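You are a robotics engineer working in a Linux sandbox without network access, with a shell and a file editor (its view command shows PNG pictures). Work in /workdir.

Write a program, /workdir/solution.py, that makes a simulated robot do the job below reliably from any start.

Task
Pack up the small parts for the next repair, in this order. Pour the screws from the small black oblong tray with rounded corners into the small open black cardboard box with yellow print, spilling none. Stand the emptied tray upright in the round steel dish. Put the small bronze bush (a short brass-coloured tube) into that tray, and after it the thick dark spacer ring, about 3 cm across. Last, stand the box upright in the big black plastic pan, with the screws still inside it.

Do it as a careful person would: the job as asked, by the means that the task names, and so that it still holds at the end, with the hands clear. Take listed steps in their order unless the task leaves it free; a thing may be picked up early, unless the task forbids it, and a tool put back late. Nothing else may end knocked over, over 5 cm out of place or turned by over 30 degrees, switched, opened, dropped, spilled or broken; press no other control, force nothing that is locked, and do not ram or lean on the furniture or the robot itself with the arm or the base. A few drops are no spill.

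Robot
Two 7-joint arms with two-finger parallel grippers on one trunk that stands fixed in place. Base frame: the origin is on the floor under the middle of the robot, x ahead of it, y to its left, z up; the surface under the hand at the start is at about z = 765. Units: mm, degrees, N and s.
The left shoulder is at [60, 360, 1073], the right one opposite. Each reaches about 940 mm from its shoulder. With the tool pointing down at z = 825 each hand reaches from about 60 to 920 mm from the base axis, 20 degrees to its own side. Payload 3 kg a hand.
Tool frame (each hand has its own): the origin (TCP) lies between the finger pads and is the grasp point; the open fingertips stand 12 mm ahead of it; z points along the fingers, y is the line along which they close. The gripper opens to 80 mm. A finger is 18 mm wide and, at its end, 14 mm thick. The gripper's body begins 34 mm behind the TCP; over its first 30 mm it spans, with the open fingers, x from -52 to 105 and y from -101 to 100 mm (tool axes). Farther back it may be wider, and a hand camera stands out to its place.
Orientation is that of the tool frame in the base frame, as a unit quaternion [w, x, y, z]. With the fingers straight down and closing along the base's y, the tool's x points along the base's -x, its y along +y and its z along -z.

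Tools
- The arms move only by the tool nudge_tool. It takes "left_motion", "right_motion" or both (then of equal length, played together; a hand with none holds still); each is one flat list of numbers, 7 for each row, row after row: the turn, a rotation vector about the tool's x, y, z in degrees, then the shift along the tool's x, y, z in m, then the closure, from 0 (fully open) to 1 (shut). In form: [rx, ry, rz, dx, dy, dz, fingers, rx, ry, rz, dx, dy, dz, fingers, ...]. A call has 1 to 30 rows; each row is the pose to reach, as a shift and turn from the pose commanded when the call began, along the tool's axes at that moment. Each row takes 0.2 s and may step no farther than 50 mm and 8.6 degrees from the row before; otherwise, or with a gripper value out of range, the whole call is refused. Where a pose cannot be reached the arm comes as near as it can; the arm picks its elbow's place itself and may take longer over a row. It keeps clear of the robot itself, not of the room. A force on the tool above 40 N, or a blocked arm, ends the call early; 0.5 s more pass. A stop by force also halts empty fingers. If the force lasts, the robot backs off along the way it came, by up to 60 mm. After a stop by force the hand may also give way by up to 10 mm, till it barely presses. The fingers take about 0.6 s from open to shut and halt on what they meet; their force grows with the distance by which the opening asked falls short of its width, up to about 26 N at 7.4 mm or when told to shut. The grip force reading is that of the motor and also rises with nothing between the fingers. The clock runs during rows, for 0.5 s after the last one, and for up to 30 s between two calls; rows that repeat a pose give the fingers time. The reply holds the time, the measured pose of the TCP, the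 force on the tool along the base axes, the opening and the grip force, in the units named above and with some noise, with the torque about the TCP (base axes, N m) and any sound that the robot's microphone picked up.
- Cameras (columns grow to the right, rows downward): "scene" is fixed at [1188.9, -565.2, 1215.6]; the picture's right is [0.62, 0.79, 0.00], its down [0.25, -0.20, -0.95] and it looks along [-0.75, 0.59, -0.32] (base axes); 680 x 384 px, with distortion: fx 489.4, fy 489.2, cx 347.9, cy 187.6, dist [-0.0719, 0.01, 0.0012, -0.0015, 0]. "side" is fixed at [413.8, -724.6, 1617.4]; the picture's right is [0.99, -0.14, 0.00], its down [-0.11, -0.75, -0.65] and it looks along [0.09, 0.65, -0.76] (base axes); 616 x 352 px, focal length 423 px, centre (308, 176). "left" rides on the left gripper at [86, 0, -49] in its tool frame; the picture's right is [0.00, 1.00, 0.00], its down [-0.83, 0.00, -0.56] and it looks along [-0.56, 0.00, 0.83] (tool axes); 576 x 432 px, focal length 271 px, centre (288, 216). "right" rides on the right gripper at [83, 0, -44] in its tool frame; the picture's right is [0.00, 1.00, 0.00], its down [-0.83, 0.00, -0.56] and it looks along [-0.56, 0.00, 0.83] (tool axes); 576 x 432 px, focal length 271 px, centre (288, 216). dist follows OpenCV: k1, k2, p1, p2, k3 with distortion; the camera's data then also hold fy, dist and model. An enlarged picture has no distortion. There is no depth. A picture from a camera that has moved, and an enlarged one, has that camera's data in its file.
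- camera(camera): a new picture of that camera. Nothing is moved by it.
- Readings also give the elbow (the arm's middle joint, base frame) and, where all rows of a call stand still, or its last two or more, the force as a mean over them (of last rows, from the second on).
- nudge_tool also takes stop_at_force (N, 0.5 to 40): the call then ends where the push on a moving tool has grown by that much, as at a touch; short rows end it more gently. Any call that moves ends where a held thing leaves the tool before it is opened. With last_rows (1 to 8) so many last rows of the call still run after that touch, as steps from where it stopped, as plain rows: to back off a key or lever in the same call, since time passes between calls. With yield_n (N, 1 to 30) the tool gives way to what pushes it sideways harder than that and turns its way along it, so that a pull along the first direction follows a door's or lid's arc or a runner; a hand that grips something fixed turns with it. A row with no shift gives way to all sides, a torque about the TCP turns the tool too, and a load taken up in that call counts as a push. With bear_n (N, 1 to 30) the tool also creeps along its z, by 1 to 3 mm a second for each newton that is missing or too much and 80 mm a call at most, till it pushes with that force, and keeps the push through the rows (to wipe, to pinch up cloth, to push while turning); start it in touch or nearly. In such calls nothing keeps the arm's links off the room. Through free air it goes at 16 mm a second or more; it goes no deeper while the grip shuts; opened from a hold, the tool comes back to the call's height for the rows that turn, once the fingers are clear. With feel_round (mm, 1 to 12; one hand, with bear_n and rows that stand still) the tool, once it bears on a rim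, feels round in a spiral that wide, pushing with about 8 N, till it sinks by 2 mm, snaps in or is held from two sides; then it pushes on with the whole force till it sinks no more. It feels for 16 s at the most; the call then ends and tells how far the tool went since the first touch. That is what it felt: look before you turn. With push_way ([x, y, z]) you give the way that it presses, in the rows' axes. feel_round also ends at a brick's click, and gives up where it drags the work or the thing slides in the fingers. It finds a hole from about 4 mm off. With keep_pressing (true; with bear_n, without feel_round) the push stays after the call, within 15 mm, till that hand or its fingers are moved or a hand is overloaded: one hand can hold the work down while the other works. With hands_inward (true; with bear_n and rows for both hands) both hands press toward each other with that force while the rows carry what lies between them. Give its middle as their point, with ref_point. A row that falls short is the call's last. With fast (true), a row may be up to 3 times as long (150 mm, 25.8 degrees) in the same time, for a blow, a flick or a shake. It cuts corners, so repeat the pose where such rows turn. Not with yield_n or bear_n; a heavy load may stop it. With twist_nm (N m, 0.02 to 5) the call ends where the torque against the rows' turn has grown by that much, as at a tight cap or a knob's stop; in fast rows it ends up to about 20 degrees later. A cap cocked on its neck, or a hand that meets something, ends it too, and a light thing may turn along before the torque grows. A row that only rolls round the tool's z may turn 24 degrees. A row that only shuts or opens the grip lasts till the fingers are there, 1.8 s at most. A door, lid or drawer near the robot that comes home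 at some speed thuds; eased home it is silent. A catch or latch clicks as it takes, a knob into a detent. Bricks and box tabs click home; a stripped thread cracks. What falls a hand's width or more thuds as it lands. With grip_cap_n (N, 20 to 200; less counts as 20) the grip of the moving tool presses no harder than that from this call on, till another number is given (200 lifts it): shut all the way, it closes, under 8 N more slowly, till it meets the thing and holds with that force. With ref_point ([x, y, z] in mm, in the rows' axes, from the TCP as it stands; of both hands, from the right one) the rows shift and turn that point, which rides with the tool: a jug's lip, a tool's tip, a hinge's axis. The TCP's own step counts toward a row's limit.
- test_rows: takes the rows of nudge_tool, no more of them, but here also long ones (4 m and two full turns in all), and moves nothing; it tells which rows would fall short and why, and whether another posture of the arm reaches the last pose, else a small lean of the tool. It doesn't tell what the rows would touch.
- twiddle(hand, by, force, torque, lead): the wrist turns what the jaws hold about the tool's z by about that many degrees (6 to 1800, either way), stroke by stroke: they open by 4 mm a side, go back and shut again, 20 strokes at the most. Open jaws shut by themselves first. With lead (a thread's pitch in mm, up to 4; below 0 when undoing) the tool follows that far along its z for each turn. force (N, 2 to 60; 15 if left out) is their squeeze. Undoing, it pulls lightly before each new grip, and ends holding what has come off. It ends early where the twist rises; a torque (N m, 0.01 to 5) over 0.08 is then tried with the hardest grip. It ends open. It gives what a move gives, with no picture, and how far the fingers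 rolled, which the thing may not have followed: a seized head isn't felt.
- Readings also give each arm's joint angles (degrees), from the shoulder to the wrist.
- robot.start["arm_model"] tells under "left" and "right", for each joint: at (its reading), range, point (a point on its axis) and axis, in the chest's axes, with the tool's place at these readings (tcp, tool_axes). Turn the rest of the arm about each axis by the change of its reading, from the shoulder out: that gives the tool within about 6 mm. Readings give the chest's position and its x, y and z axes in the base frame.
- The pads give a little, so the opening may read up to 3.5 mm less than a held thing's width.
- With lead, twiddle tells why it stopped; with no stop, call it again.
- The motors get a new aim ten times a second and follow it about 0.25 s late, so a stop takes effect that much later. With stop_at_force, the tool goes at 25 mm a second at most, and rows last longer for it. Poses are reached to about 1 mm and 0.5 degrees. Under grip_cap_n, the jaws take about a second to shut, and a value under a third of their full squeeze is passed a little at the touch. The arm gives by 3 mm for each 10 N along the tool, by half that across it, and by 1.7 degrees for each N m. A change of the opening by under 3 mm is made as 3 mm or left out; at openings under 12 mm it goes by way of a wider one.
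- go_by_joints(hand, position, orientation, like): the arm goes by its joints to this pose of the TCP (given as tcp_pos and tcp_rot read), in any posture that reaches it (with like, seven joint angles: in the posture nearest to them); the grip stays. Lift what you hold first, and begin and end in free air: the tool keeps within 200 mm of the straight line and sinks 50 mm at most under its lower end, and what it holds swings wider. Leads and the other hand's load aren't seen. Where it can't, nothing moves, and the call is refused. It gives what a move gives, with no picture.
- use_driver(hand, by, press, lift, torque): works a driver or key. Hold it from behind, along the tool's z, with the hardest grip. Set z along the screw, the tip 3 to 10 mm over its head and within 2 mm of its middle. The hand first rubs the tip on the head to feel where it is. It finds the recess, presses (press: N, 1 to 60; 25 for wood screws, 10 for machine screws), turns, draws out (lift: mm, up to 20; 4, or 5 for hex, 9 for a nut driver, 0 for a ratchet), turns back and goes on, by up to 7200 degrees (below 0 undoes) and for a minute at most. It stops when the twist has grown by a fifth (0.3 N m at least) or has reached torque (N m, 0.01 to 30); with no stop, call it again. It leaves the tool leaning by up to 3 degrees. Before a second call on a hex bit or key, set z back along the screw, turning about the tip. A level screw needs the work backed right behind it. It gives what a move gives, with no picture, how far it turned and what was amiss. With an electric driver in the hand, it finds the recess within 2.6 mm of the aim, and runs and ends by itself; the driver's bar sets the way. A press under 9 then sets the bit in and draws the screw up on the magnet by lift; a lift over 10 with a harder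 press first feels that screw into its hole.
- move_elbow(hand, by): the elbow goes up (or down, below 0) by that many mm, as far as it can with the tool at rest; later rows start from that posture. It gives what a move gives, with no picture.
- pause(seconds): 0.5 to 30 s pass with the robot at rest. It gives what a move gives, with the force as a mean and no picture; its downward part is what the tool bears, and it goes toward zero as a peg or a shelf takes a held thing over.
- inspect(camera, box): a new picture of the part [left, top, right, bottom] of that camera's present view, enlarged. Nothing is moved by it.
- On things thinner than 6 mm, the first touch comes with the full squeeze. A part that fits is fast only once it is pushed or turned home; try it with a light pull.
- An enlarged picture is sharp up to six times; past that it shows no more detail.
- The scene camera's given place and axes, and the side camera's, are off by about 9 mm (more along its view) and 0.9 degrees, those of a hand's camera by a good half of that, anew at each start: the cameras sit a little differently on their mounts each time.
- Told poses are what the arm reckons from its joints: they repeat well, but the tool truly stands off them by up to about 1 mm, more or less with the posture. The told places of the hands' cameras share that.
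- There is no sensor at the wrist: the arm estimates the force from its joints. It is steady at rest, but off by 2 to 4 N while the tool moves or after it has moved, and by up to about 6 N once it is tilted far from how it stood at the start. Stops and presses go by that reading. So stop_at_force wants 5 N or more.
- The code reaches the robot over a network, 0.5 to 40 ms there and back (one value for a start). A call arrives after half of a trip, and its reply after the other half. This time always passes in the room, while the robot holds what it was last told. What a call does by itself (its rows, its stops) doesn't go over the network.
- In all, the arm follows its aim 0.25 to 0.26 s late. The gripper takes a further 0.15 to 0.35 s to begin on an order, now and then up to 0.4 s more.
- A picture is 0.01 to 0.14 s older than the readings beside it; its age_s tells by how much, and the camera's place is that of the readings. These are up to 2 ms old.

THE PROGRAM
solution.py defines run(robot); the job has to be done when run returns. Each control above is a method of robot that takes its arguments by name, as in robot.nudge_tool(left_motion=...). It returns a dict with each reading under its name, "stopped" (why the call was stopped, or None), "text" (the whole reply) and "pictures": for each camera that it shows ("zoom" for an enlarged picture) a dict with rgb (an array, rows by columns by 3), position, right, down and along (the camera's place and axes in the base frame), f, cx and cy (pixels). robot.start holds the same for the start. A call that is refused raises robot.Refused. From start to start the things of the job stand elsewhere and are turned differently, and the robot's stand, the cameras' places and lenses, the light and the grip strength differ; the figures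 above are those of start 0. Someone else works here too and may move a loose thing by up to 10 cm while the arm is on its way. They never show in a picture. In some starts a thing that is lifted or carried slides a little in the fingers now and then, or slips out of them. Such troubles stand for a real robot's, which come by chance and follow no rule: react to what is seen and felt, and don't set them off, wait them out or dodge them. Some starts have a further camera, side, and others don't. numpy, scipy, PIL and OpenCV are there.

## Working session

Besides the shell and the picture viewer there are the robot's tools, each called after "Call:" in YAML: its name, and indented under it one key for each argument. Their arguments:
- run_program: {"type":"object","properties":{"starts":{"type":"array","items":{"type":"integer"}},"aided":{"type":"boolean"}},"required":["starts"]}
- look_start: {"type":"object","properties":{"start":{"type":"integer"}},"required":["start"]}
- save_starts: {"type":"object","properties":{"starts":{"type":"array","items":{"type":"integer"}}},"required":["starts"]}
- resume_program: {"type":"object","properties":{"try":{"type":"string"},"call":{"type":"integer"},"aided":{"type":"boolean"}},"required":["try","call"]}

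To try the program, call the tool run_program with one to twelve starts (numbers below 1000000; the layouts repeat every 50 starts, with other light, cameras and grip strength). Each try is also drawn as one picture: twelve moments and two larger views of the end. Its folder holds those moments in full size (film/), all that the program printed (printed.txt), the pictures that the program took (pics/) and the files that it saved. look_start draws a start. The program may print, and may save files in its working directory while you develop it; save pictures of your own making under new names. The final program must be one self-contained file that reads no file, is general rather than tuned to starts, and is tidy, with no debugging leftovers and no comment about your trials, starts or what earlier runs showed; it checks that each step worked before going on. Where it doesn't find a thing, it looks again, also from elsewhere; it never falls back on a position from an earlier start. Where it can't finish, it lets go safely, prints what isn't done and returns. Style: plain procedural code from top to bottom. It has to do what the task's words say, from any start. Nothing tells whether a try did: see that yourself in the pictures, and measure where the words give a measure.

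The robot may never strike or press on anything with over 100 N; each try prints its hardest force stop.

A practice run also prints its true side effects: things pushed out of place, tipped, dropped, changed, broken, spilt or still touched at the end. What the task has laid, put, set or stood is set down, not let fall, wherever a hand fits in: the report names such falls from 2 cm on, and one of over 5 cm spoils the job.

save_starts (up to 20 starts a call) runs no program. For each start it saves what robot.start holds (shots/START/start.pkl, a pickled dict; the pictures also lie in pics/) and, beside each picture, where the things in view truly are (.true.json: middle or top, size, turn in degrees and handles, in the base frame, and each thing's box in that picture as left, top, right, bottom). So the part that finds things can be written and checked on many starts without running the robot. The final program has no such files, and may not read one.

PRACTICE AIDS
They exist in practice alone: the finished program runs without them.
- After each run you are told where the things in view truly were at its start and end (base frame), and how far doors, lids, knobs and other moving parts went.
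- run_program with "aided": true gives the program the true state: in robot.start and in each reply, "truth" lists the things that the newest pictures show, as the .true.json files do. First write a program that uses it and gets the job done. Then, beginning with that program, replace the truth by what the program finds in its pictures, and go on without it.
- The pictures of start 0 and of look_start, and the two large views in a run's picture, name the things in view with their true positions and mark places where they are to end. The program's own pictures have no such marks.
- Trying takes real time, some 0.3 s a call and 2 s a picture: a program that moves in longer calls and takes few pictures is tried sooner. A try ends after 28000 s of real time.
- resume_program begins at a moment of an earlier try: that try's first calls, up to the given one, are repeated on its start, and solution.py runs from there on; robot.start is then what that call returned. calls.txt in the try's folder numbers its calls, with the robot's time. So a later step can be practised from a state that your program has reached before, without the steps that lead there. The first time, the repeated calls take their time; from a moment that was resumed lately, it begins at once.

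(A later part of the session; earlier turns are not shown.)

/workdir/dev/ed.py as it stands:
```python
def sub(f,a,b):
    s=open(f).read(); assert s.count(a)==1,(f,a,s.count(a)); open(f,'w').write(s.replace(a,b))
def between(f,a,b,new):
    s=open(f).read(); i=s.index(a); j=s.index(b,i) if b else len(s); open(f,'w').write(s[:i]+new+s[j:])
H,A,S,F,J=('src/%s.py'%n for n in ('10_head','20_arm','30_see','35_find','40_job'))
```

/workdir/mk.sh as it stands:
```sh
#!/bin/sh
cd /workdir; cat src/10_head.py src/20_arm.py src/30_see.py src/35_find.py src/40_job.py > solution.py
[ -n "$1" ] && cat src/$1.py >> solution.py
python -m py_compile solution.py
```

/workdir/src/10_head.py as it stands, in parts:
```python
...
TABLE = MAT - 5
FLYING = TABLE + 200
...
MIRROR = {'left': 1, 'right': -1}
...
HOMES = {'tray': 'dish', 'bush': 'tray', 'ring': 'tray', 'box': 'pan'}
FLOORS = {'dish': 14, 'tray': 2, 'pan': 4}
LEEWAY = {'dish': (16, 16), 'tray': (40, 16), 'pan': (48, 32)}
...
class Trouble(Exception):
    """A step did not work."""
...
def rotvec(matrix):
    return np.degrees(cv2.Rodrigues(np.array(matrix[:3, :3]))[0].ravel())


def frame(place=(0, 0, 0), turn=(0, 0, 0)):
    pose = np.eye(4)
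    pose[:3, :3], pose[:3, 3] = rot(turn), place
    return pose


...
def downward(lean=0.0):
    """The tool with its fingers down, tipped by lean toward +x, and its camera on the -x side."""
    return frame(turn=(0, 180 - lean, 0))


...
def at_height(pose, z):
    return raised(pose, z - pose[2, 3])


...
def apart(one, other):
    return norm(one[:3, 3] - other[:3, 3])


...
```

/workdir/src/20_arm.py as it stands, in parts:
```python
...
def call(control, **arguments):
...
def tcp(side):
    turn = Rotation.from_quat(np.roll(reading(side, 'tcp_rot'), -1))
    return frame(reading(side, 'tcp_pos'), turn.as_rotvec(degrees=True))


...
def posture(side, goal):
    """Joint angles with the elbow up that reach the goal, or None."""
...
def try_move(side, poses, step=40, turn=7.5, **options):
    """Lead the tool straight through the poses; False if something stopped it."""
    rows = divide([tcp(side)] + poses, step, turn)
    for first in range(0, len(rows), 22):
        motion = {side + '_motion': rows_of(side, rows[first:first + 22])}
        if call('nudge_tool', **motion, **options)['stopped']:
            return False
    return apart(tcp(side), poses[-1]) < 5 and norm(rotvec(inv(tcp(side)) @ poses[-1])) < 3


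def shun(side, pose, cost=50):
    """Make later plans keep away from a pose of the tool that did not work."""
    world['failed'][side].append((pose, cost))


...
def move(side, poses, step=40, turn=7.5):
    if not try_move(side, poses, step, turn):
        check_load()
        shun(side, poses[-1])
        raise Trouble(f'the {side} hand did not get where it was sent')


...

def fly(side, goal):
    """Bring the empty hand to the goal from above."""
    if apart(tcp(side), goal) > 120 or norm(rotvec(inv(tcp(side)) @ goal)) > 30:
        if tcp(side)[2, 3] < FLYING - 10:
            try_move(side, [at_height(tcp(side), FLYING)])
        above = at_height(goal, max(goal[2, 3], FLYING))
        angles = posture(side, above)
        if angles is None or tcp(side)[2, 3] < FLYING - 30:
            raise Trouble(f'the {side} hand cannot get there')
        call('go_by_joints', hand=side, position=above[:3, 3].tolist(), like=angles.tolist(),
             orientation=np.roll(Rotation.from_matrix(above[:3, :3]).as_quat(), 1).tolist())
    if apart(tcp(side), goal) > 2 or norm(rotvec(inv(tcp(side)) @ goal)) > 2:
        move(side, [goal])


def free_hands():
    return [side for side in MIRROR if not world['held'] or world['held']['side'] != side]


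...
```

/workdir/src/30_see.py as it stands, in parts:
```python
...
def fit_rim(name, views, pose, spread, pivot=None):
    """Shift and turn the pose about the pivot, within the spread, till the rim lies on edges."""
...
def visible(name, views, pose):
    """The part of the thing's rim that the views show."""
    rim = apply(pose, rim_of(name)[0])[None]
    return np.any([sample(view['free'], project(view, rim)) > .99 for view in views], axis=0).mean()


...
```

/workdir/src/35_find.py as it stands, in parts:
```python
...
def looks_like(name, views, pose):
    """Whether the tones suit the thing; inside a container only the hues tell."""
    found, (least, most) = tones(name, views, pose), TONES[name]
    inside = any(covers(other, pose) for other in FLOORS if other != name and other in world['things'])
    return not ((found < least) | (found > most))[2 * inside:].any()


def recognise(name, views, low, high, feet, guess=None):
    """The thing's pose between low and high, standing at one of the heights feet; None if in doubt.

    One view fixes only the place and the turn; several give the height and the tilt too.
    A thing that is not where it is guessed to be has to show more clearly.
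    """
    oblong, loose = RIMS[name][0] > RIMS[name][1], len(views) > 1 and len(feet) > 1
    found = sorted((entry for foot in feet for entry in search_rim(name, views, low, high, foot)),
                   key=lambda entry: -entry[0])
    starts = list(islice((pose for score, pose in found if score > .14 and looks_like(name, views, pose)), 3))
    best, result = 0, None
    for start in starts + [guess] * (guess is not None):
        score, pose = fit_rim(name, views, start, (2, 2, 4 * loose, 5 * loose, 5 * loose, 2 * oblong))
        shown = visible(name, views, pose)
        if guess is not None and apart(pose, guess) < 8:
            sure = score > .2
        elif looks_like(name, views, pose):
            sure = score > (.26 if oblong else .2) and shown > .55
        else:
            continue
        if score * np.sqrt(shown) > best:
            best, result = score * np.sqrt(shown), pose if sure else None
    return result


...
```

View /tmp/m.png

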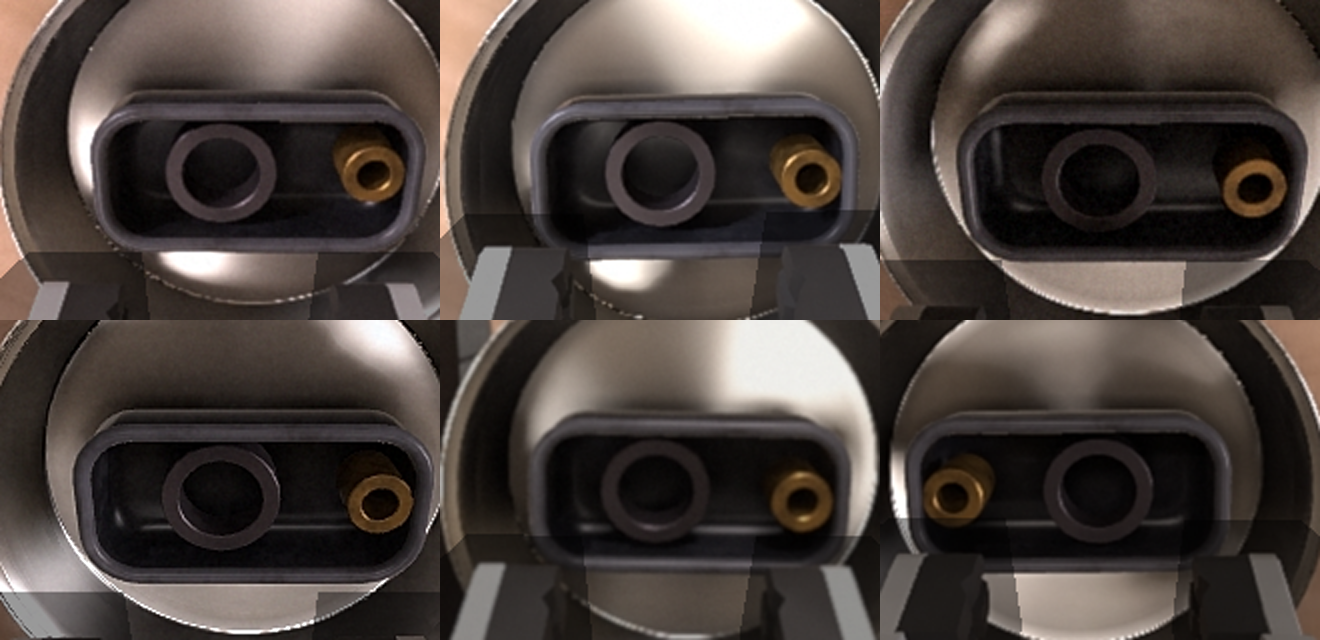

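```bash
cd /workdir && cat > /tmp/e.py <<'E'
exec(open('dev/ed.py').read())
sub(F,"""    starts = list(islice((pose for score, pose in found if score > .14 and looks_like(name, views, pose)), 3))
    best, result = 0, None
    for start in starts + [guess] * (guess is not None):
        score, pose = fit_rim(name, views, start, (2, 2, 4 * loose, 5 * loose, 5 * loose, 2 * oblong))
        shown = visible(name, views, pose)
""","""    starts = list(islice(((score, pose) for score, pose in found if score > .14 and looks_like(name, views, pose)), 3))
    best, result = 0, None
    for rough, start in starts + [(0, guess)] * (guess is not None):
        score, pose = fit_rim(name, views, start, (2, 2, 4 * loose, 5 * loose, 5 * loose, 2 * oblong))
        score, shown = max(score, (score + rough) / 2), visible(name, views, pose)
""")
sub(H,"FLOORS = {'dish': 14, 'tray': 2, 'pan': 4}","FLOORS = {'dish': 14, 'tray': 4, 'pan': 4}")
sub(A,"""        if call('nudge_tool', **motion, **options)['stopped']:
            return False
""","""        if call('nudge_tool', **motion, **options)['stopped']:
            call('pause', seconds=1)  # Fingers that have lost their load take that long to shut.
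            return False
""")
between(A,"def fly(side, goal):","def free_hands","""def swing(side, goal):
    \"\"\"Go to the goal by the joints, ending with the elbow up.\"\"\"
    angles = posture(side, goal)
    if angles is None or tcp(side)[2, 3] < FLYING - 30:
        raise Trouble(f'the {side} hand cannot get there')
    call('go_by_joints', hand=side, position=goal[:3, 3].tolist(), like=angles.tolist(),
         orientation=np.roll(Rotation.from_matrix(goal[:3, :3]).as_quat(), 1).tolist())


def fly(side, goal):
    \"\"\"Bring the empty hand to the goal from above, if need be by way of the open space ahead.\"\"\"
    if apart(tcp(side), goal) > 120 or norm(rotvec(inv(tcp(side)) @ goal)) > 30:
        if tcp(side)[2, 3] < FLYING - 10:
            try_move(side, [at_height(tcp(side), FLYING)])
        above = at_height(goal, max(goal[2, 3], FLYING))
        try:
            swing(side, above)
        except Trouble:
            shun(side, goal, 15)
            swing(side, frame((540, 150 * MIRROR[side], TABLE + 340)) @ downward())
            swing(side, above)
    if apart(tcp(side), goal) > 2 or norm(rotvec(inv(tcp(side)) @ goal)) > 2:
        move(side, [goal])


""")
E
python /tmp/e.py && grep -n "swing" src/*.py | grep -v "^src/\(aid\|mech\|exp\|cheat\)"
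```

```text
src/10_head.py:129:        shift, swing = (inv(one) @ other)[:3, 3], rotvec(inv(one) @ other)
src/10_head.py:130:        count = int(max(norm(shift) / step, norm(swing) / turn)) + 1
src/10_head.py:131:        rows += [one @ frame(shift * k / count, swing * k / count) for k in range(1, count + 1)]
src/20_arm.py:118:    for swing in [short] + [short - np.copysign(360, short)] * int(abs(short) > 60):
src/20_arm.py:119:        rest = rotvec(inv(frame(turn=swing * UP) @ start) @ end)
src/20_arm.py:122:            way.append(frame(turn=part * swing * UP) @ start @ frame(turn=part * rest))
src/20_arm.py:180:def swing(side, goal):
src/20_arm.py:196:            swing(side, above)
src/20_arm.py:199:            swing(side, frame((540, 150 * MIRROR[side], TABLE + 340)) @ downward())
src/20_arm.py:200:            swing(side, above)
src/35_find.py:86:        for swing, lean in ((0, -15), (75, -12), (-75, -12), (40, 0), (-40, 0), (0, 15), (35, 20), (-35, 20)):
src/35_find.py:87:            heading = np.degrees(np.arctan2(y, x)) + swing
src/40_job.py:227:            swing = wrap(yaw_of(box) + goal[2] - np.degrees(np.arctan2(y, x))) * MIRROR[side]
src/40_job.py:228:            if 470 < np.hypot(x, y) < 640 and 55 < swing < 150:
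```

```bash
cd /workdir && sed -i 's/^def swing(side, goal)/def by_joints(side, goal)/; s/^            swing(side, /            by_joints(side, /' src/20_arm.py && ./mk.sh dbg
```

```text
(no output)
```

Call:
run_program:
  starts: [10,11,12,13,14,15,16,17,18,19]
  aided: true

```text
start 10: the program ran to its end; ended at 277 s after 140 calls; force stops 0; side effects: none; picture: runs/018_start10/film.png
truly, at the start (base frame, mm): screw tray middle [900.0, 74.0, 776.0], turned -28.0 degrees; box of wood screws middle [411.0, -96.0, 786.0], turned -169.0 degrees; steel parts dish middle [353.0, 155.0, 781.0], turned 52.0 degrees; bronze bush middle [484.0, 110.0, 769.0], turned -103.0 degrees; spacer ring middle [373.0, 488.0, 766.0], turned -152.0 degrees; drain pan middle [386.0, -429.0, 789.0], turned 158.0 degrees; compressor shaft middle [626.0, 304.0, 878.0], turned to -0.0 degrees (shut 0.0, open 360.0); compressor middle [630.0, 311.0, 820.0], turned -90.0 degrees; socket wrench middle [584.0, 200.0, 768.0], turned 4.0 degrees; hook pick middle [647.0, 169.0, 769.0], turned -32.0 degrees; cold chisel middle [679.0, 233.0, 770.0], turned 1.0 degrees; wire scrap middle [595.0, 84.0, 766.0], turned -82.0 degrees; 8 mm spanner middle [711.0, 174.0, 767.0], turned 147.0 degrees; screwdriver middle [720.0, -101.0, 778.0], turned 17.0 degrees; extension bar middle [664.0, 44.0, 770.0], turned -164.0 degrees; long nose pliers handle middle [732.0, -128.0, 770.0], turned to 0.0 degrees (shut 0.0, open 32.0)
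truly, at the end (base frame, mm): screw tray middle [353.0, 155.0, 785.0], turned 120.0 degrees; box of wood screws middle [384.0, -429.0, 790.0], turned 158.0 degrees; screw middle [386.0, -422.0, 770.0], turned -47.0 degrees; screw middle [379.0, -432.0, 770.0], turned 47.0 degrees; screw middle [397.0, -416.0, 770.0], turned 87.0 degrees; steel parts dish middle [353.0, 155.0, 781.0], turned 52.0 degrees; bronze bush middle [371.0, 126.0, 787.0], turned -73.0 degrees; spacer ring middle [348.0, 165.0, 784.0], turned -102.0 degrees; drain pan middle [386.0, -429.0, 789.0], turned 158.0 degrees
truly, parts that move: compressor shaft turns from 0 (shut) to 360 (open) degrees: -0 at the start, -0 to -0 on the way, -0 at the end; long nose pliers handle turns from 0 (shut) to 32 (open) degrees: 0 at the start, 0 to 0 on the way, 0 at the end; puller left jaw turns from -8 (shut) to 30 (open) degrees: -0 at the start, -0 to 0.1 on the way, 0.1 at the end; puller tip slides from -50 (shut) to 20 (open) mm: -0 at the start, -0 to -0 on the way, 0 at the end; pulley bearing turns from 0 (shut) to 360 (open) degrees: -0 at the start, -0 to -0 on the way, -0 at the end; puller right jaw turns from -8 (shut) to 30 (open) degrees: -0 at the start, -0 to 0.2 on the way, 0.2 at the end; puller screw turns from 0 (shut) to 360 (open) degrees: -0 at the start, -0 to -0 on the way, 0 at the end; straight circlip pliers handle turns from 0 (shut) to 32 (open) degrees: 0 at the start, 0 to 0 on the way, 0 at the end
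tray left 91 ;  err dish locate [ 2.2 -5.2  0. ] tilt 0 0
bush right 12 ; ring left 22 ; box right 23 ; The job is done.
END (0, 0, 25, 0) (-34, -1, 13, 0) (11, -1, 10, 0) (2, 1, 30, 0)

start 11: the program ran to its end; ended at 294 s after 155 calls; force stops 0; side effects: none; picture: runs/018_start11/film.png
truly, at the start (base frame, mm): screw tray middle [900.0, -26.0, 776.0], turned -28.0 degrees; box of wood screws middle [421.0, -147.0, 786.0], turned 42.0 degrees; screw middle [888.0, -28.0, 772.0], turned -4.0 degrees; steel parts dish middle [339.0, 60.0, 781.0], turned 36.0 degrees; bronze bush middle [330.0, -134.0, 769.0], turned -147.0 degrees; spacer ring middle [287.0, 279.0, 766.0], turned -19.0 degrees; drain pan middle [395.0, -425.0, 789.0], turned -21.0 degrees; compressor shaft middle [626.0, 204.0, 878.0], turned to -0.0 degrees (shut 0.0, open 360.0); compressor middle [630.0, 211.0, 820.0], turned -90.0 degrees; screwdriver middle [720.0, -201.0, 778.0], turned 17.0 degrees; socket wrench middle [584.0, 100.0, 768.0], turned 4.0 degrees; cold chisel middle [679.0, 134.0, 770.0], turned 1.0 degrees; long nose pliers middle [745.0, -241.0, 770.0], turned 14.0 degrees; long nose pliers handle middle [732.0, -228.0, 770.0], turned to 0.0 degrees (shut 0.0, open 32.0); hook pick middle [647.0, 69.0, 769.0], turned -32.0 degrees; 8 mm spanner middle [711.0, 74.0, 767.0], turned 147.0 degrees
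truly, at the end (base frame, mm): screw tray middle [339.0, 58.0, 785.0], turned 60.0 degrees; box of wood screws middle [394.0, -425.0, 790.0], turned 159.0 degrees; screw middle [430.0, -411.0, 770.0], turned 3.0 degrees; screw middle [398.0, -409.0, 770.0], turned 75.0 degrees; screw middle [411.0, -405.0, 770.0], turned 40.0 degrees; steel parts dish middle [339.0, 60.0, 781.0], turned 36.0 degrees; bronze bush middle [357.0, 88.0, 787.0], turned -154.0 degrees; spacer ring middle [335.0, 50.0, 784.0], turned -30.0 degrees; drain pan middle [395.0, -425.0, 789.0], turned -21.0 degrees
truly, parts that move: compressor shaft turns from 0 (shut) to 360 (open) degrees: -0 at the start, -0 to -0 on the way, -0 at the end; long nose pliers handle turns from 0 (shut) to 32 (open) degrees: 0 at the start, 0 to 0 on the way, 0 at the end; puller tip slides from -50 (shut) to 20 (open) mm: -0 at the start, -0 to -0 on the way, 0 at the end; puller right jaw turns from -8 (shut) to 30 (open) degrees: -0 at the start, -0 to 0.1 on the way, 0 at the end; puller left jaw turns from -8 (shut) to 30 (open) degrees: -0 at the start, -0 to 0.1 on the way, 0.1 at the end; puller screw turns from 0 (shut) to 360 (open) degrees: -0 at the start, -0 to -0 on the way, 0 at the end; straight circlip pliers handle turns from 0 (shut) to 32 (open) degrees: 0 at the start, 0 to 0 on the way, 0 at the end
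box left 38 ; tray left 36 ; bush left 13 ; ring right 13 ; box right 23 ; The job is done.
END (-1, -2, 25, 0) (35, -1, 13, 0) (-9, -1, 10, 0) (-1, 0, 30, 0)

start 12: the program ran to its end; ended at 279 s after 147 calls; force stops 0; side effects: none; picture: runs/018_start12/film.png
truly, at the start (base frame, mm): screw tray middle [900.0, -26.0, 776.0], turned -28.0 degrees; box of wood screws middle [427.0, -111.0, 786.0], turned 116.0 degrees; screw middle [875.0, -8.0, 772.0], turned 76.0 degrees; screw middle [908.0, -20.0, 772.0], turned 146.0 degrees; steel parts dish middle [390.0, 56.0, 781.0], turned -99.0 degrees; bronze bush middle [276.0, -271.0, 769.0], turned 37.0 degrees; spacer ring middle [402.0, 426.0, 766.0], turned 9.0 degrees; drain pan middle [364.0, -479.0, 789.0], turned 66.0 degrees; compressor shaft middle [626.0, 204.0, 878.0], turned to -0.0 degrees (shut 0.0, open 360.0); compressor middle [630.0, 211.0, 820.0], turned -90.0 degrees; socket wrench middle [584.0, 100.0, 768.0], turned 4.0 degrees; screwdriver middle [720.0, -201.0, 778.0], turned 17.0 degrees; cold chisel middle [679.0, 134.0, 770.0], turned 1.0 degrees; hook pick middle [647.0, 69.0, 769.0], turned -32.0 degrees
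truly, at the end (base frame, mm): screw tray middle [391.0, 55.0, 785.0], turned 120.0 degrees; box of wood screws middle [366.0, -480.0, 790.0], turned -129.0 degrees; screw middle [338.0, -475.0, 770.0], turned 148.0 degrees; screw middle [359.0, -458.0, 770.0], turned 166.0 degrees; screw middle [358.0, -482.0, 770.0], turned 81.0 degrees; screw middle [343.0, -468.0, 770.0], turned 178.0 degrees; steel parts dish middle [390.0, 56.0, 781.0], turned -99.0 degrees; bronze bush middle [374.0, 85.0, 787.0], turned 108.0 degrees; spacer ring middle [396.0, 48.0, 784.0], turned 19.0 degrees; drain pan middle [364.0, -479.0, 789.0], turned 66.0 degrees
truly, parts that move: compressor shaft turns from 0 (shut) to 360 (open) degrees: -0 at the start, -0 to -0 on the way, -0 at the end; long nose pliers handle turns from 0 (shut) to 32 (open) degrees: 0 at the start, 0 to 0 on the way, 0 at the end; puller tip slides from -50 (shut) to 20 (open) mm: -0 at the start, -0 to -0 on the way, 0 at the end; puller right jaw turns from -8 (shut) to 30 (open) degrees: -0 at the start, -0 to 0.1 on the way, 0.1 at the end; puller left jaw turns from -8 (shut) to 30 (open) degrees: -0 at the start, -0 to 0.3 on the way, 0.3 at the end; puller screw turns from 0 (shut) to 360 (open) degrees: -0 at the start, -0 to -0 on the way, 0 at the end; straight circlip pliers handle turns from 0 (shut) to 32 (open) degrees: 0 at the start, 0 to 0 on the way, 0 at the end
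tray left 36 ; bush left 13 ; Trouble: go_by_joints was refused (it found no way there; nothing moved).
bush left 16 ; Trouble: go_by_joints was refused (it found no way there; nothing moved).
bush left 17 ; ring left 17 ; box right 54 ; The job is done.
END (1, 1, 25, 0) (34, 0, 13, 0) (-9, -1, 10, 0) (0, -2, 30, 0)

start 13: the program ran to its end; ended at 273 s after 140 calls; force stops 0; side effects: none; picture: runs/018_start13/film.png
truly, at the start (base frame, mm): screw tray middle [850.0, 124.0, 776.0], turned -28.0 degrees; box of wood screws middle [411.0, -94.0, 786.0], turned 80.0 degrees; screw middle [825.0, 142.0, 772.0], turned 76.0 degrees; screw middle [838.0, 122.0, 772.0], turned -4.0 degrees; screw middle [858.0, 130.0, 772.0], turned 146.0 degrees; screw middle [874.0, 109.0, 772.0], turned 46.0 degrees; steel parts dish middle [364.0, 234.0, 781.0], turned 0.0 degrees; bronze bush middle [256.0, 80.0, 769.0], turned 106.0 degrees; spacer ring middle [368.0, 416.0, 766.0], turned -91.0 degrees; drain pan middle [367.0, -313.0, 789.0], turned -168.0 degrees; compressor shaft middle [576.0, 354.0, 878.0], turned to -0.0 degrees (shut 0.0, open 360.0); compressor middle [580.0, 361.0, 820.0], turned -90.0 degrees; socket wrench middle [534.0, 250.0, 768.0], turned 4.0 degrees; hook pick middle [597.0, 219.0, 769.0], turned -32.0 degrees; cold chisel middle [629.0, 283.0, 770.0], turned 1.0 degrees; screwdriver middle [670.0, -51.0, 778.0], turned 17.0 degrees
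truly, at the end (base frame, mm): screw tray middle [365.0, 233.0, 785.0], turned 120.0 degrees; box of wood screws middle [369.0, -313.0, 790.0], turned 11.0 degrees; screw middle [382.0, -336.0, 770.0], turned -77.0 degrees; screw middle [366.0, -332.0, 770.0], turned -140.0 degrees; screw middle [388.0, -325.0, 770.0], turned -21.0 degrees; screw middle [353.0, -341.0, 770.0], turned -62.0 degrees; steel parts dish middle [364.0, 234.0, 781.0], turned 0.0 degrees; bronze bush middle [382.0, 203.0, 787.0], turned 87.0 degrees; spacer ring middle [361.0, 241.0, 784.0], turned -77.0 degrees; drain pan middle [367.0, -313.0, 789.0], turned -168.0 degrees
truly, parts that move: compressor shaft turns from 0 (shut) to 360 (open) degrees: -0 at the start, -0 to -0 on the way, -0 at the end; puller left jaw turns from -8 (shut) to 30 (open) degrees: -0 at the start, -0 to -0 on the way, -0 at the end; puller tip slides from -50 (shut) to 20 (open) mm: -0 at the start, -0 to -0 on the way, -0 at the end; puller screw turns from 0 (shut) to 360 (open) degrees: -0 at the start, -0 to -0 on the way, -0 at the end; puller right jaw turns from -8 (shut) to 30 (open) degrees: -0 at the start, -0 to -0 on the way, -0 at the end; long nose pliers handle turns from 0 (shut) to 32 (open) degrees: 0 at the start, 0 to 0 on the way, 0 at the end; pulley bearing turns from 0 (shut) to 360 (open) degrees: -0 at the start, -0 to -0 on the way, -0 at the end; straight circlip pliers handle turns from 0 (shut) to 32 (open) degrees: 0 at the start, 0 to 0 on the way, 0 at the end
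tray left 193 ; bush right 13 ; ring left 26 ; box left 22 ; The job is done.
END (1, -1, 25, 0) (-34, 0, 13, 0) (9, -1, 10, 0) (-2, 0, 30, 0)

start 14: the program ran to its end; ended at 200 s after 98 calls; force stops 0; side effects: none; picture: runs/018_start14/film.png
truly, at the start (base frame, mm): screw tray middle [900.0, -26.0, 776.0], turned -28.0 degrees; box of wood screws middle [306.0, -164.0, 786.0], turned 24.0 degrees; steel parts dish middle [418.0, 250.0, 781.0], turned 169.0 degrees; bronze bush middle [423.0, -45.0, 769.0], turned 143.0 degrees; spacer ring middle [279.0, 226.0, 766.0], turned 99.0 degrees; drain pan middle [425.0, -488.0, 789.0], turned -8.0 degrees; compressor shaft middle [626.0, 204.0, 878.0], turned to -0.0 degrees (shut 0.0, open 360.0); screwdriver middle [720.0, -201.0, 778.0], turned 17.0 degrees; long nose pliers handle middle [732.0, -228.0, 770.0], turned to 0.0 degrees (shut 0.0, open 32.0); long nose pliers middle [745.0, -241.0, 770.0], turned 14.0 degrees; deep socket middle [692.0, -94.0, 773.0], turned -129.0 degrees; club hammer middle [719.0, -294.0, 780.0], turned 6.0 degrees; extension bar middle [664.0, -56.0, 770.0], turned -164.0 degrees; compressor middle [630.0, 211.0, 820.0], turned -90.0 degrees; puller tip middle [753.0, -85.0, 774.0], slid to -0.0 (shut -50.0, open 20.0); wire scrap middle [595.0, -16.0, 766.0], turned -82.0 degrees
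truly, at the end (base frame, mm): screw tray middle [421.0, 81.0, 771.0], turned 60.0 degrees; box of wood screws middle [380.0, -138.0, 786.0], turned 100.0 degrees; screw middle [403.0, 55.0, 767.0], turned 165.0 degrees; screw middle [421.0, 68.0, 767.0], turned 82.0 degrees; screw middle [415.0, 89.0, 767.0], turned -124.0 degrees; screw middle [437.0, 104.0, 767.0], turned 134.0 degrees; steel parts dish middle [418.0, 250.0, 781.0], turned 169.0 degrees; bronze bush middle [423.0, -45.0, 769.0], turned 143.0 degrees; spacer ring middle [279.0, 226.0, 766.0], turned 99.0 degrees; drain pan middle [425.0, -488.0, 789.0], turned -8.0 degrees
truly, parts that move: compressor shaft turns from 0 (shut) to 360 (open) degrees: -0 at the start, -0 to -0 on the way, -0 at the end; long nose pliers handle turns from 0 (shut) to 32 (open) degrees: 0 at the start, 0 to 0 on the way, 0 at the end; puller tip slides from -50 (shut) to 20 (open) mm: -0 at the start, -0 to -0 on the way, 0 at the end; puller right jaw turns from -8 (shut) to 30 (open) degrees: -0 at the start, -0 to 0.2 on the way, 0.2 at the end; puller left jaw turns from -8 (shut) to 30 (open) degrees: -0 at the start, -0 to 0.4 on the way, 0.4 at the end; puller screw turns from 0 (shut) to 360 (open) degrees: -0 at the start, -0 to -0 on the way, 0 at the end; straight circlip pliers handle turns from 0 (shut) to 32 (open) degrees: 0 at the start, 0 to 0 on the way, 0 at the end; second case latch turns from 0 (shut) to 100 (open) degrees: -0 at the start, -0 to -0 on the way, -0 at the end
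was sent.
 REACH left hand out of reach, approached as far as the arm can: row 3 (row 3: the arm would meet the other arm; short by 4.0 mm and 0.0 degrees) 153.2
Trouble: the left hand did not get where it was sent.
 REACH left hand out of reach, approached as far as the arm can: row 3 (row 3: the arm would meet the other arm; short by 4.0 mm and 0.0 degrees) 156.0
Trouble: the left hand did not get where it was sent.
 REACH left hand out of reach, approached as far as the arm can: row 3 (row 3: the arm would meet the other arm; short by 4.0 mm and 0.0 degrees) 158.4
Trouble: the left hand did not get where it was sent.
 REACH left hand out of reach, approached as far as the arm can: row 3 (row 3: the arm would meet the other arm; short by 4.0 mm and 0.0 degrees) 160.7
Trouble: the left hand did not get where it was sent.
 REACH left hand out of reach, approached as far as the arm can: row 3 (row 3: the arm would meet the other arm; short by 4.0 mm and 0.0 degrees) 163.6
Trouble: the left hand did not get where it was sent.
 REACH left hand out of reach, approached as far as the arm can: row 3 (row 3: the arm would meet the other arm; short by 4.0 mm and 0.0 degrees) 165.7
Trouble: the left hand did not get where it was sent.
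 REACH left hand out of reach, approached as far as the arm can: row 3 (row 3: the arm would meet the other arm; short by 4.0 mm and 0.0 degrees) 168.2
Trouble: the left hand did not get where it was sent.
 REACH left hand out of reach, approached as far as the arm can: row 3 (row 3: the arm would meet the other arm; short by 4.0 mm and 0.0 degrees) 170.3
Trouble: the left hand did not get where it was sent.
 REACH left hand out of reach, approached as far as the arm can: row 3 (row 3: the arm would meet the other arm; short by 4.0 mm and 0.0 degrees) 173.0
Trouble: the left hand did not get where it was sent.
 REACH left hand out of reach, approached as far as the arm can: row 3 (row 3: the arm would meet the other arm; short by 4.0 mm and 0.0 degrees) 175.5
Trouble: the left hand did not get where it was sent.
 REACH left hand out of reach, approached as far as the arm can: row 3 (row 3: the arm would meet the other arm; short by 4.0 mm and 0.0 degrees) 178.0
Trouble: the left hand did not get where it was sent.
Not done: pour the screws into the box; stand the tray in the dish; put the bush into the tray; put the ring into the tray; stand the box in the pan.
END (-35, 165, 11, 0) (-108, -65, 9, 0) (55, 195, 6, 0) (-93, 340, 26, 0)

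start 15: the program ran to its end; ended at 255 s after 137 calls; force stops 0; side effects: none; picture: runs/018_start15/film.png
truly, at the start (base frame, mm): screw tray middle [850.0, -76.0, 776.0], turned -28.0 degrees; box of wood screws middle [402.0, -205.0, 786.0], turned 162.0 degrees; screw middle [838.0, -78.0, 772.0], turned -4.0 degrees; screw middle [858.0, -70.0, 772.0], turned 146.0 degrees; steel parts dish middle [303.0, 24.0, 781.0], turned -84.0 degrees; bronze bush middle [240.0, -227.0, 769.0], turned 10.0 degrees; spacer ring middle [445.0, 252.0, 766.0], turned -155.0 degrees; drain pan middle [392.0, -541.0, 789.0], turned -88.0 degrees; compressor shaft middle [576.0, 154.0, 878.0], turned to -0.0 degrees (shut 0.0, open 360.0); compressor middle [580.0, 161.0, 820.0], turned -90.0 degrees; cold chisel middle [629.0, 83.0, 770.0], turned 1.0 degrees; short socket middle [715.0, 61.0, 776.0], turned 5.0 degrees; 8 mm spanner middle [661.0, 24.0, 767.0], turned 147.0 degrees; clutch plate middle [744.0, 186.0, 775.0], turned -80.0 degrees; hook pick middle [597.0, 19.0, 769.0], turned -32.0 degrees; circlip middle [752.0, 53.0, 766.0], turned -150.0 degrees
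truly, at the end (base frame, mm): screw tray middle [304.0, 26.0, 785.0], turned -61.0 degrees; box of wood screws middle [392.0, -539.0, 790.0], turned 92.0 degrees; steel parts dish middle [303.0, 24.0, 781.0], turned -84.0 degrees; bronze bush middle [321.0, -4.0, 787.0], turned 41.0 degrees; spacer ring middle [301.0, 34.0, 784.0], turned -106.0 degrees; drain pan middle [392.0, -541.0, 789.0], turned -88.0 degrees
truly, parts that move: compressor shaft turns from 0 (shut) to 360 (open) degrees: -0 at the start, -0 to -0 on the way, -0 at the end; straight circlip pliers handle turns from 0 (shut) to 32 (open) degrees: 0 at the start, 0 to 0 on the way, 0 at the end; long nose pliers handle turns from 0 (shut) to 32 (open) degrees: 0 at the start, 0 to 0 on the way, 0 at the end; puller tip slides from -50 (shut) to 20 (open) mm: -0 at the start, -0 to -0 on the way, -0 at the end; puller right jaw turns from -8 (shut) to 30 (open) degrees: -0 at the start, -0 to -0 on the way, -0 at the end; puller left jaw turns from -8 (shut) to 30 (open) degrees: -0 at the start, -0 to -0 on the way, -0 at the end; puller screw turns from 0 (shut) to 360 (open) degrees: -0 at the start, -0 to -0 on the way, -0 at the end; second case latch turns from 0 (shut) to 100 (open) degrees: -0 at the start, -0 to -0 on the way, -0 at the end
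tray right 39 ; bush left 13 ; ring right 13 ; box right 25 ; The job is done.
END (-2, 1, 25, 0) (34, 0, 13, 0) (-8, 1, 10, 0) (-2, 0, 30, 0)

start 16: the program ran to its end; ended at 280 s after 141 calls; force stops 0; side effects: none; picture: runs/018_start16/film.png
truly, at the start (base frame, mm): screw tray middle [900.0, 174.0, 776.0], turned -28.0 degrees; box of wood screws middle [424.0, 76.0, 786.0], turned -158.0 degrees; screw middle [908.0, 180.0, 772.0], turned 146.0 degrees; steel parts dish middle [324.0, 245.0, 781.0], turned 97.0 degrees; bronze bush middle [376.0, -23.0, 769.0], turned 39.0 degrees; spacer ring middle [338.0, 382.0, 766.0], turned -144.0 degrees; drain pan middle [361.0, -343.0, 789.0], turned 48.0 degrees; compressor shaft middle [626.0, 404.0, 878.0], turned to -0.0 degrees (shut 0.0, open 360.0); screwdriver middle [720.0, -1.0, 778.0], turned 17.0 degrees; long nose pliers handle middle [732.0, -28.0, 770.0], turned to 0.0 degrees (shut 0.0, open 32.0); long nose pliers middle [745.0, -41.0, 770.0], turned 14.0 degrees; compressor middle [630.0, 411.0, 820.0], turned -90.0 degrees; socket wrench middle [584.0, 300.0, 768.0], turned 4.0 degrees; deep socket middle [692.0, 106.0, 773.0], turned -129.0 degrees; extension bar middle [664.0, 144.0, 770.0], turned -164.0 degrees; club hammer middle [719.0, -94.0, 780.0], turned 6.0 degrees
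truly, at the end (base frame, mm): screw tray middle [325.0, 245.0, 785.0], turned 120.0 degrees; box of wood screws middle [360.0, -345.0, 790.0], turned -132.0 degrees; screw middle [366.0, -328.0, 770.0], turned 122.0 degrees; screw middle [344.0, -327.0, 770.0], turned 150.0 degrees; screw middle [351.0, -344.0, 770.0], turned 130.0 degrees; screw middle [357.0, -325.0, 770.0], turned 108.0 degrees; steel parts dish middle [324.0, 245.0, 781.0], turned 98.0 degrees; bronze bush middle [341.0, 214.0, 787.0], turned 28.0 degrees; spacer ring middle [321.0, 253.0, 784.0], turned -94.0 degrees; drain pan middle [361.0, -343.0, 789.0], turned 48.0 degrees
truly, parts that move: compressor shaft turns from 0 (shut) to 360 (open) degrees: -0 at the start, -0 to -0 on the way, -0 at the end; long nose pliers handle turns from 0 (shut) to 32 (open) degrees: 0 at the start, 0 to 0 on the way, 0 at the end; puller tip slides from -50 (shut) to 20 (open) mm: -0 at the start, -0 to -0 on the way, -0 at the end; puller right jaw turns from -8 (shut) to 30 (open) degrees: -0 at the start, -0 to -0 on the way, 0 at the end; puller left jaw turns from -8 (shut) to 30 (open) degrees: -0 at the start, -0 to -0 on the way, 0 at the end; puller screw turns from 0 (shut) to 360 (open) degrees: -0 at the start, -0 to -0 on the way, -0 at the end; pulley bearing turns from 0 (shut) to 360 (open) degrees: -0 at the start, -0 to -0 on the way, -0 at the end; straight circlip pliers handle turns from 0 (shut) to 32 (open) degrees: 0 at the start, 0 to 0 on the way, 0 at the end
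 err dish survey [-2.9 -2.6  0. ] tilt 0 0
tray left 202 ; bush right 17 ;  err dish locate [-5.4  0.7  0. ] tilt 0 0
 err tray locate [-2.2  2.6  0. ] tilt 0 0
 err dish locate [-5.3  0.5  0. ] tilt 0 0
 err tray locate [-2.4  1.9  0. ] tilt 0 0
ring right 46 ; box left 24 ; The job is done.
END (0, -1, 25, 0) (-35, 2, 13, 0) (9, -1, 10, 0) (-2, -1, 30, 0)

start 17: the program ran to its end; ended at 309 s after 166 calls; force stops 0; side effects: none; picture: runs/018_start17/film.png
truly, at the start (base frame, mm): screw tray middle [850.0, 24.0, 776.0], turned -28.0 degrees; box of wood screws middle [276.0, -118.0, 786.0], turned 11.0 degrees; screw middle [838.0, 22.0, 772.0], turned -4.0 degrees; screw middle [874.0, 9.0, 772.0], turned 46.0 degrees; steel parts dish middle [432.0, 34.0, 781.0], turned 169.0 degrees; bronze bush middle [225.0, 208.0, 769.0], turned 74.0 degrees; spacer ring middle [381.0, 474.0, 766.0], turned 85.0 degrees; drain pan middle [369.0, -464.0, 789.0], turned -155.0 degrees; compressor shaft middle [576.0, 254.0, 878.0], turned to -0.0 degrees (shut 0.0, open 360.0); compressor middle [580.0, 261.0, 820.0], turned -90.0 degrees; cold chisel middle [629.0, 183.0, 770.0], turned 1.0 degrees; screwdriver middle [670.0, -151.0, 778.0], turned 17.0 degrees; socket wrench middle [534.0, 150.0, 768.0], turned 4.0 degrees; long nose pliers handle middle [682.0, -178.0, 770.0], turned to 0.0 degrees (shut 0.0, open 32.0); long nose pliers middle [695.0, -191.0, 770.0], turned 14.0 degrees; short socket middle [715.0, 161.0, 776.0], turned 5.0 degrees
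truly, at the end (base frame, mm): screw tray middle [433.0, 33.0, 785.0], turned -121.0 degrees; box of wood screws middle [367.0, -464.0, 790.0], turned 25.0 degrees; screw middle [381.0, -486.0, 770.0], turned -60.0 degrees; screw middle [382.0, -468.0, 770.0], turned 43.0 degrees; screw middle [364.0, -485.0, 770.0], turned -25.0 degrees; steel parts dish middle [432.0, 34.0, 781.0], turned 169.0 degrees; bronze bush middle [449.0, 63.0, 787.0], turned 82.0 degrees; spacer ring middle [428.0, 26.0, 784.0], turned 34.0 degrees; drain pan middle [369.0, -464.0, 789.0], turned -155.0 degrees
truly, parts that move: compressor shaft turns from 0 (shut) to 360 (open) degrees: -0 at the start, -0 to -0 on the way, -0 at the end; long nose pliers handle turns from 0 (shut) to 32 (open) degrees: 0 at the start, 0 to 0 on the way, 0 at the end; puller left jaw turns from -8 (shut) to 30 (open) degrees: -0 at the start, -0.1 to -0 on the way, -0.1 at the end; straight circlip pliers handle turns from 0 (shut) to 32 (open) degrees: 0 at the start, 0 to 0 on the way, 0 at the end; puller tip slides from -50 (shut) to 20 (open) mm: -0 at the start, -0 to -0 on the way, 0 at the end; puller right jaw turns from -8 (shut) to 30 (open) degrees: -0 at the start, -0 to -0 on the way, -0 at the end; puller screw turns from 0 (shut) to 360 (open) degrees: -0 at the start, -0 to -0 on the way, 0 at the end
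box left 63 ; tray right 53 ; bush right 14 ; Trouble: go_by_joints was refused (it found no way there; nothing moved).
bush right 17 ;  err tray locate [-3.2  0.   0. ] tilt 0 0
ring left 15 ; box right 42 ; The job is done.
END (-1, 1, 25, 0) (-34, -2, 13, 0) (9, -1, 10, 0) (2, -1, 30, 0)

start 18: the program ran to its end; ended at 343 s after 178 calls; force stops 0; side effects: none; picture: runs/018_start18/film.png
truly, at the start (base frame, mm): screw tray middle [850.0, -76.0, 776.0], turned -28.0 degrees; box of wood screws middle [308.0, -227.0, 786.0], turned -57.0 degrees; screw middle [858.0, -70.0, 772.0], turned 146.0 degrees; steel parts dish middle [275.0, 52.0, 781.0], turned 83.0 degrees; bronze bush middle [458.0, -179.0, 769.0], turned -23.0 degrees; spacer ring middle [240.0, 232.0, 766.0], turned -125.0 degrees; drain pan middle [411.0, -544.0, 789.0], turned 32.0 degrees; compressor shaft middle [576.0, 154.0, 878.0], turned to -0.0 degrees (shut 0.0, open 360.0); compressor middle [580.0, 161.0, 820.0], turned -90.0 degrees; cold chisel middle [629.0, 84.0, 770.0], turned 1.0 degrees; short socket middle [715.0, 61.0, 776.0], turned 5.0 degrees; 8 mm spanner middle [661.0, 24.0, 767.0], turned 147.0 degrees; hook pick middle [597.0, 19.0, 769.0], turned -32.0 degrees; circlip middle [752.0, 53.0, 766.0], turned -150.0 degrees; clutch plate middle [744.0, 187.0, 775.0], turned -80.0 degrees; socket wrench middle [534.0, 50.0, 768.0], turned 4.0 degrees
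truly, at the end (base frame, mm): screw tray middle [275.0, 52.0, 785.0], turned -80.0 degrees; box of wood screws middle [409.0, -546.0, 790.0], turned 32.0 degrees; screw middle [432.0, -560.0, 770.0], turned -50.0 degrees; screw middle [403.0, -557.0, 774.0], turned -153.0 degrees; screw middle [412.0, -530.0, 770.0], turned 135.0 degrees; screw middle [418.0, -558.0, 770.0], turned -72.0 degrees; steel parts dish middle [275.0, 52.0, 781.0], turned 83.0 degrees; bronze bush middle [282.0, 18.0, 787.0], turned 45.0 degrees; spacer ring middle [275.0, 60.0, 784.0], turned -75.0 degrees; drain pan middle [411.0, -544.0, 789.0], turned 32.0 degrees
truly, parts that move: compressor shaft turns from 0 (shut) to 360 (open) degrees: -0 at the start, -0 to -0 on the way, -0 at the end; straight circlip pliers handle turns from 0 (shut) to 32 (open) degrees: 0 at the start, 0 to 0 on the way, 0 at the end; long nose pliers handle turns from 0 (shut) to 32 (open) degrees: 0 at the start, 0 to 0 on the way, 0 at the end; puller tip slides from -50 (shut) to 20 (open) mm: -0 at the start, -0 to -0 on the way, -0 at the end; puller right jaw turns from -8 (shut) to 30 (open) degrees: -0 at the start, -0 to -0 on the way, -0 at the end; puller left jaw turns from -8 (shut) to 30 (open) degrees: -0 at the start, -0 to -0 on the way, -0 at the end; puller screw turns from 0 (shut) to 360 (open) degrees: -0 at the start, -0 to -0 on the way, -0 at the end; second case latch turns from 0 (shut) to 100 (open) degrees: -0 at the start, -0 to -0 on the way, -0 at the end
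box left 41 ;  err box locate [-1.1 -5.  -0. ] tilt 0 0
 MOVED box [25 59  0] 2.0 80.9 nudge_tool (74, 79)
Trouble: the box has been moved.
box left 41 ; tray right 38 ;  err tray locate [-0.   4.2  0. ] tilt 0 0
Trouble: the fingers did not close on the tray.
tray right 45 ;  err tray locate [-0.4  3.5  2.2] tilt 0 0
bush right 16 ; ring right 16 ;  err dish locate [3.6 0.9 0. ] tilt 0 0
 err dish locate [3.8 0.5 0. ] tilt 0 0
 err dish locate [3.8 0.3 0. ] tilt 0 0
box right 24 ; The job is done.
END (0, 0, 25, 0) (35, 1, 13, 0) (-8, 1, 10, 0) (-3, -1, 30, 0)

start 19: the program ran to its end; ended at 317 s after 169 calls; force stops 0; side effects: none; picture: runs/018_start19/film.png
truly, at the start (base frame, mm): screw tray middle [900.0, 74.0, 776.0], turned -28.0 degrees; box of wood screws middle [351.0, -209.0, 786.0], turned -96.0 degrees; steel parts dish middle [330.0, 152.0, 781.0], turned 155.0 degrees; bronze bush middle [332.0, -125.0, 769.0], turned 2.0 degrees; spacer ring middle [297.0, 408.0, 766.0], turned 123.0 degrees; drain pan middle [459.0, -431.0, 789.0], turned 123.0 degrees; compressor shaft middle [626.0, 304.0, 878.0], turned to -0.0 degrees (shut 0.0, open 360.0); screwdriver middle [720.0, -101.0, 778.0], turned 17.0 degrees; compressor middle [630.0, 311.0, 820.0], turned -90.0 degrees; hook pick middle [647.0, 169.0, 769.0], turned -32.0 degrees; long nose pliers middle [745.0, -141.0, 770.0], turned 14.0 degrees; 8 mm spanner middle [711.0, 174.0, 767.0], turned 147.0 degrees; cold chisel middle [679.0, 234.0, 770.0], turned 1.0 degrees; long nose pliers handle middle [732.0, -128.0, 770.0], turned to 0.0 degrees (shut 0.0, open 32.0); short socket middle [765.0, 211.0, 776.0], turned 5.0 degrees; socket wrench middle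 [584.0, 200.0, 768.0], turned 4.0 degrees
truly, at the end (base frame, mm): screw tray middle [330.0, 152.0, 785.0], turned 80.0 degrees; box of wood screws middle [458.0, -429.0, 790.0], turned -57.0 degrees; screw middle [465.0, -410.0, 774.0], turned 39.0 degrees; screw middle [483.0, -418.0, 774.0], turned 15.0 degrees; screw middle [457.0, -422.0, 770.0], turned -158.0 degrees; screw middle [474.0, -413.0, 770.0], turned 35.0 degrees; steel parts dish middle [330.0, 152.0, 781.0], turned 155.0 degrees; bronze bush middle [325.0, 119.0, 787.0], turned 114.0 degrees; spacer ring middle [332.0, 161.0, 784.0], turned 153.0 degrees; drain pan middle [459.0, -431.0, 789.0], turned 123.0 degrees
truly, parts that move: compressor shaft turns from 0 (shut) to 360 (open) degrees: -0 at the start, -0 to -0 on the way, -0 at the end; long nose pliers handle turns from 0 (shut) to 32 (open) degrees: 0 at the start, 0 to 0 on the way, 0 at the end; puller left jaw turns from -8 (shut) to 30 (open) degrees: -0 at the start, -0 to 0.1 on the way, 0.1 at the end; puller tip slides from -50 (shut) to 20 (open) mm: -0 at the start, -0 to -0 on the way, -0 at the end; pulley bearing turns from 0 (shut) to 360 (open) degrees: -0 at the start, -0 to -0 on the way, -0 at the end; puller right jaw turns from -8 (shut) to 30 (open) degrees: -0 at the start, -0.1 to -0 on the way, -0.1 at the end; puller screw turns from 0 (shut) to 360 (open) degrees: -0 at the start, -0 to -0 on the way, -0 at the end; straight circlip pliers handle turns from 0 (shut) to 32 (open) degrees: 0 at the start, 0 to 0 on the way, 0 at the end
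box left 75 ; tray left 74 ; bush left 17 ;  err dish locate [ 3.5 -2.2  0. ] tilt 0 0
 err dish locate [ 3.7 -1.4  0. ] tilt 0 0
 none bush 29
Trouble: the bush is not where it should be.
ring right 16 ; box right 22 ; The job is done.
END (0, 0, 25, 0) (-33, -1, 13, 0) (9, 0, 10, 0) (2, 0, 30, 0)
```

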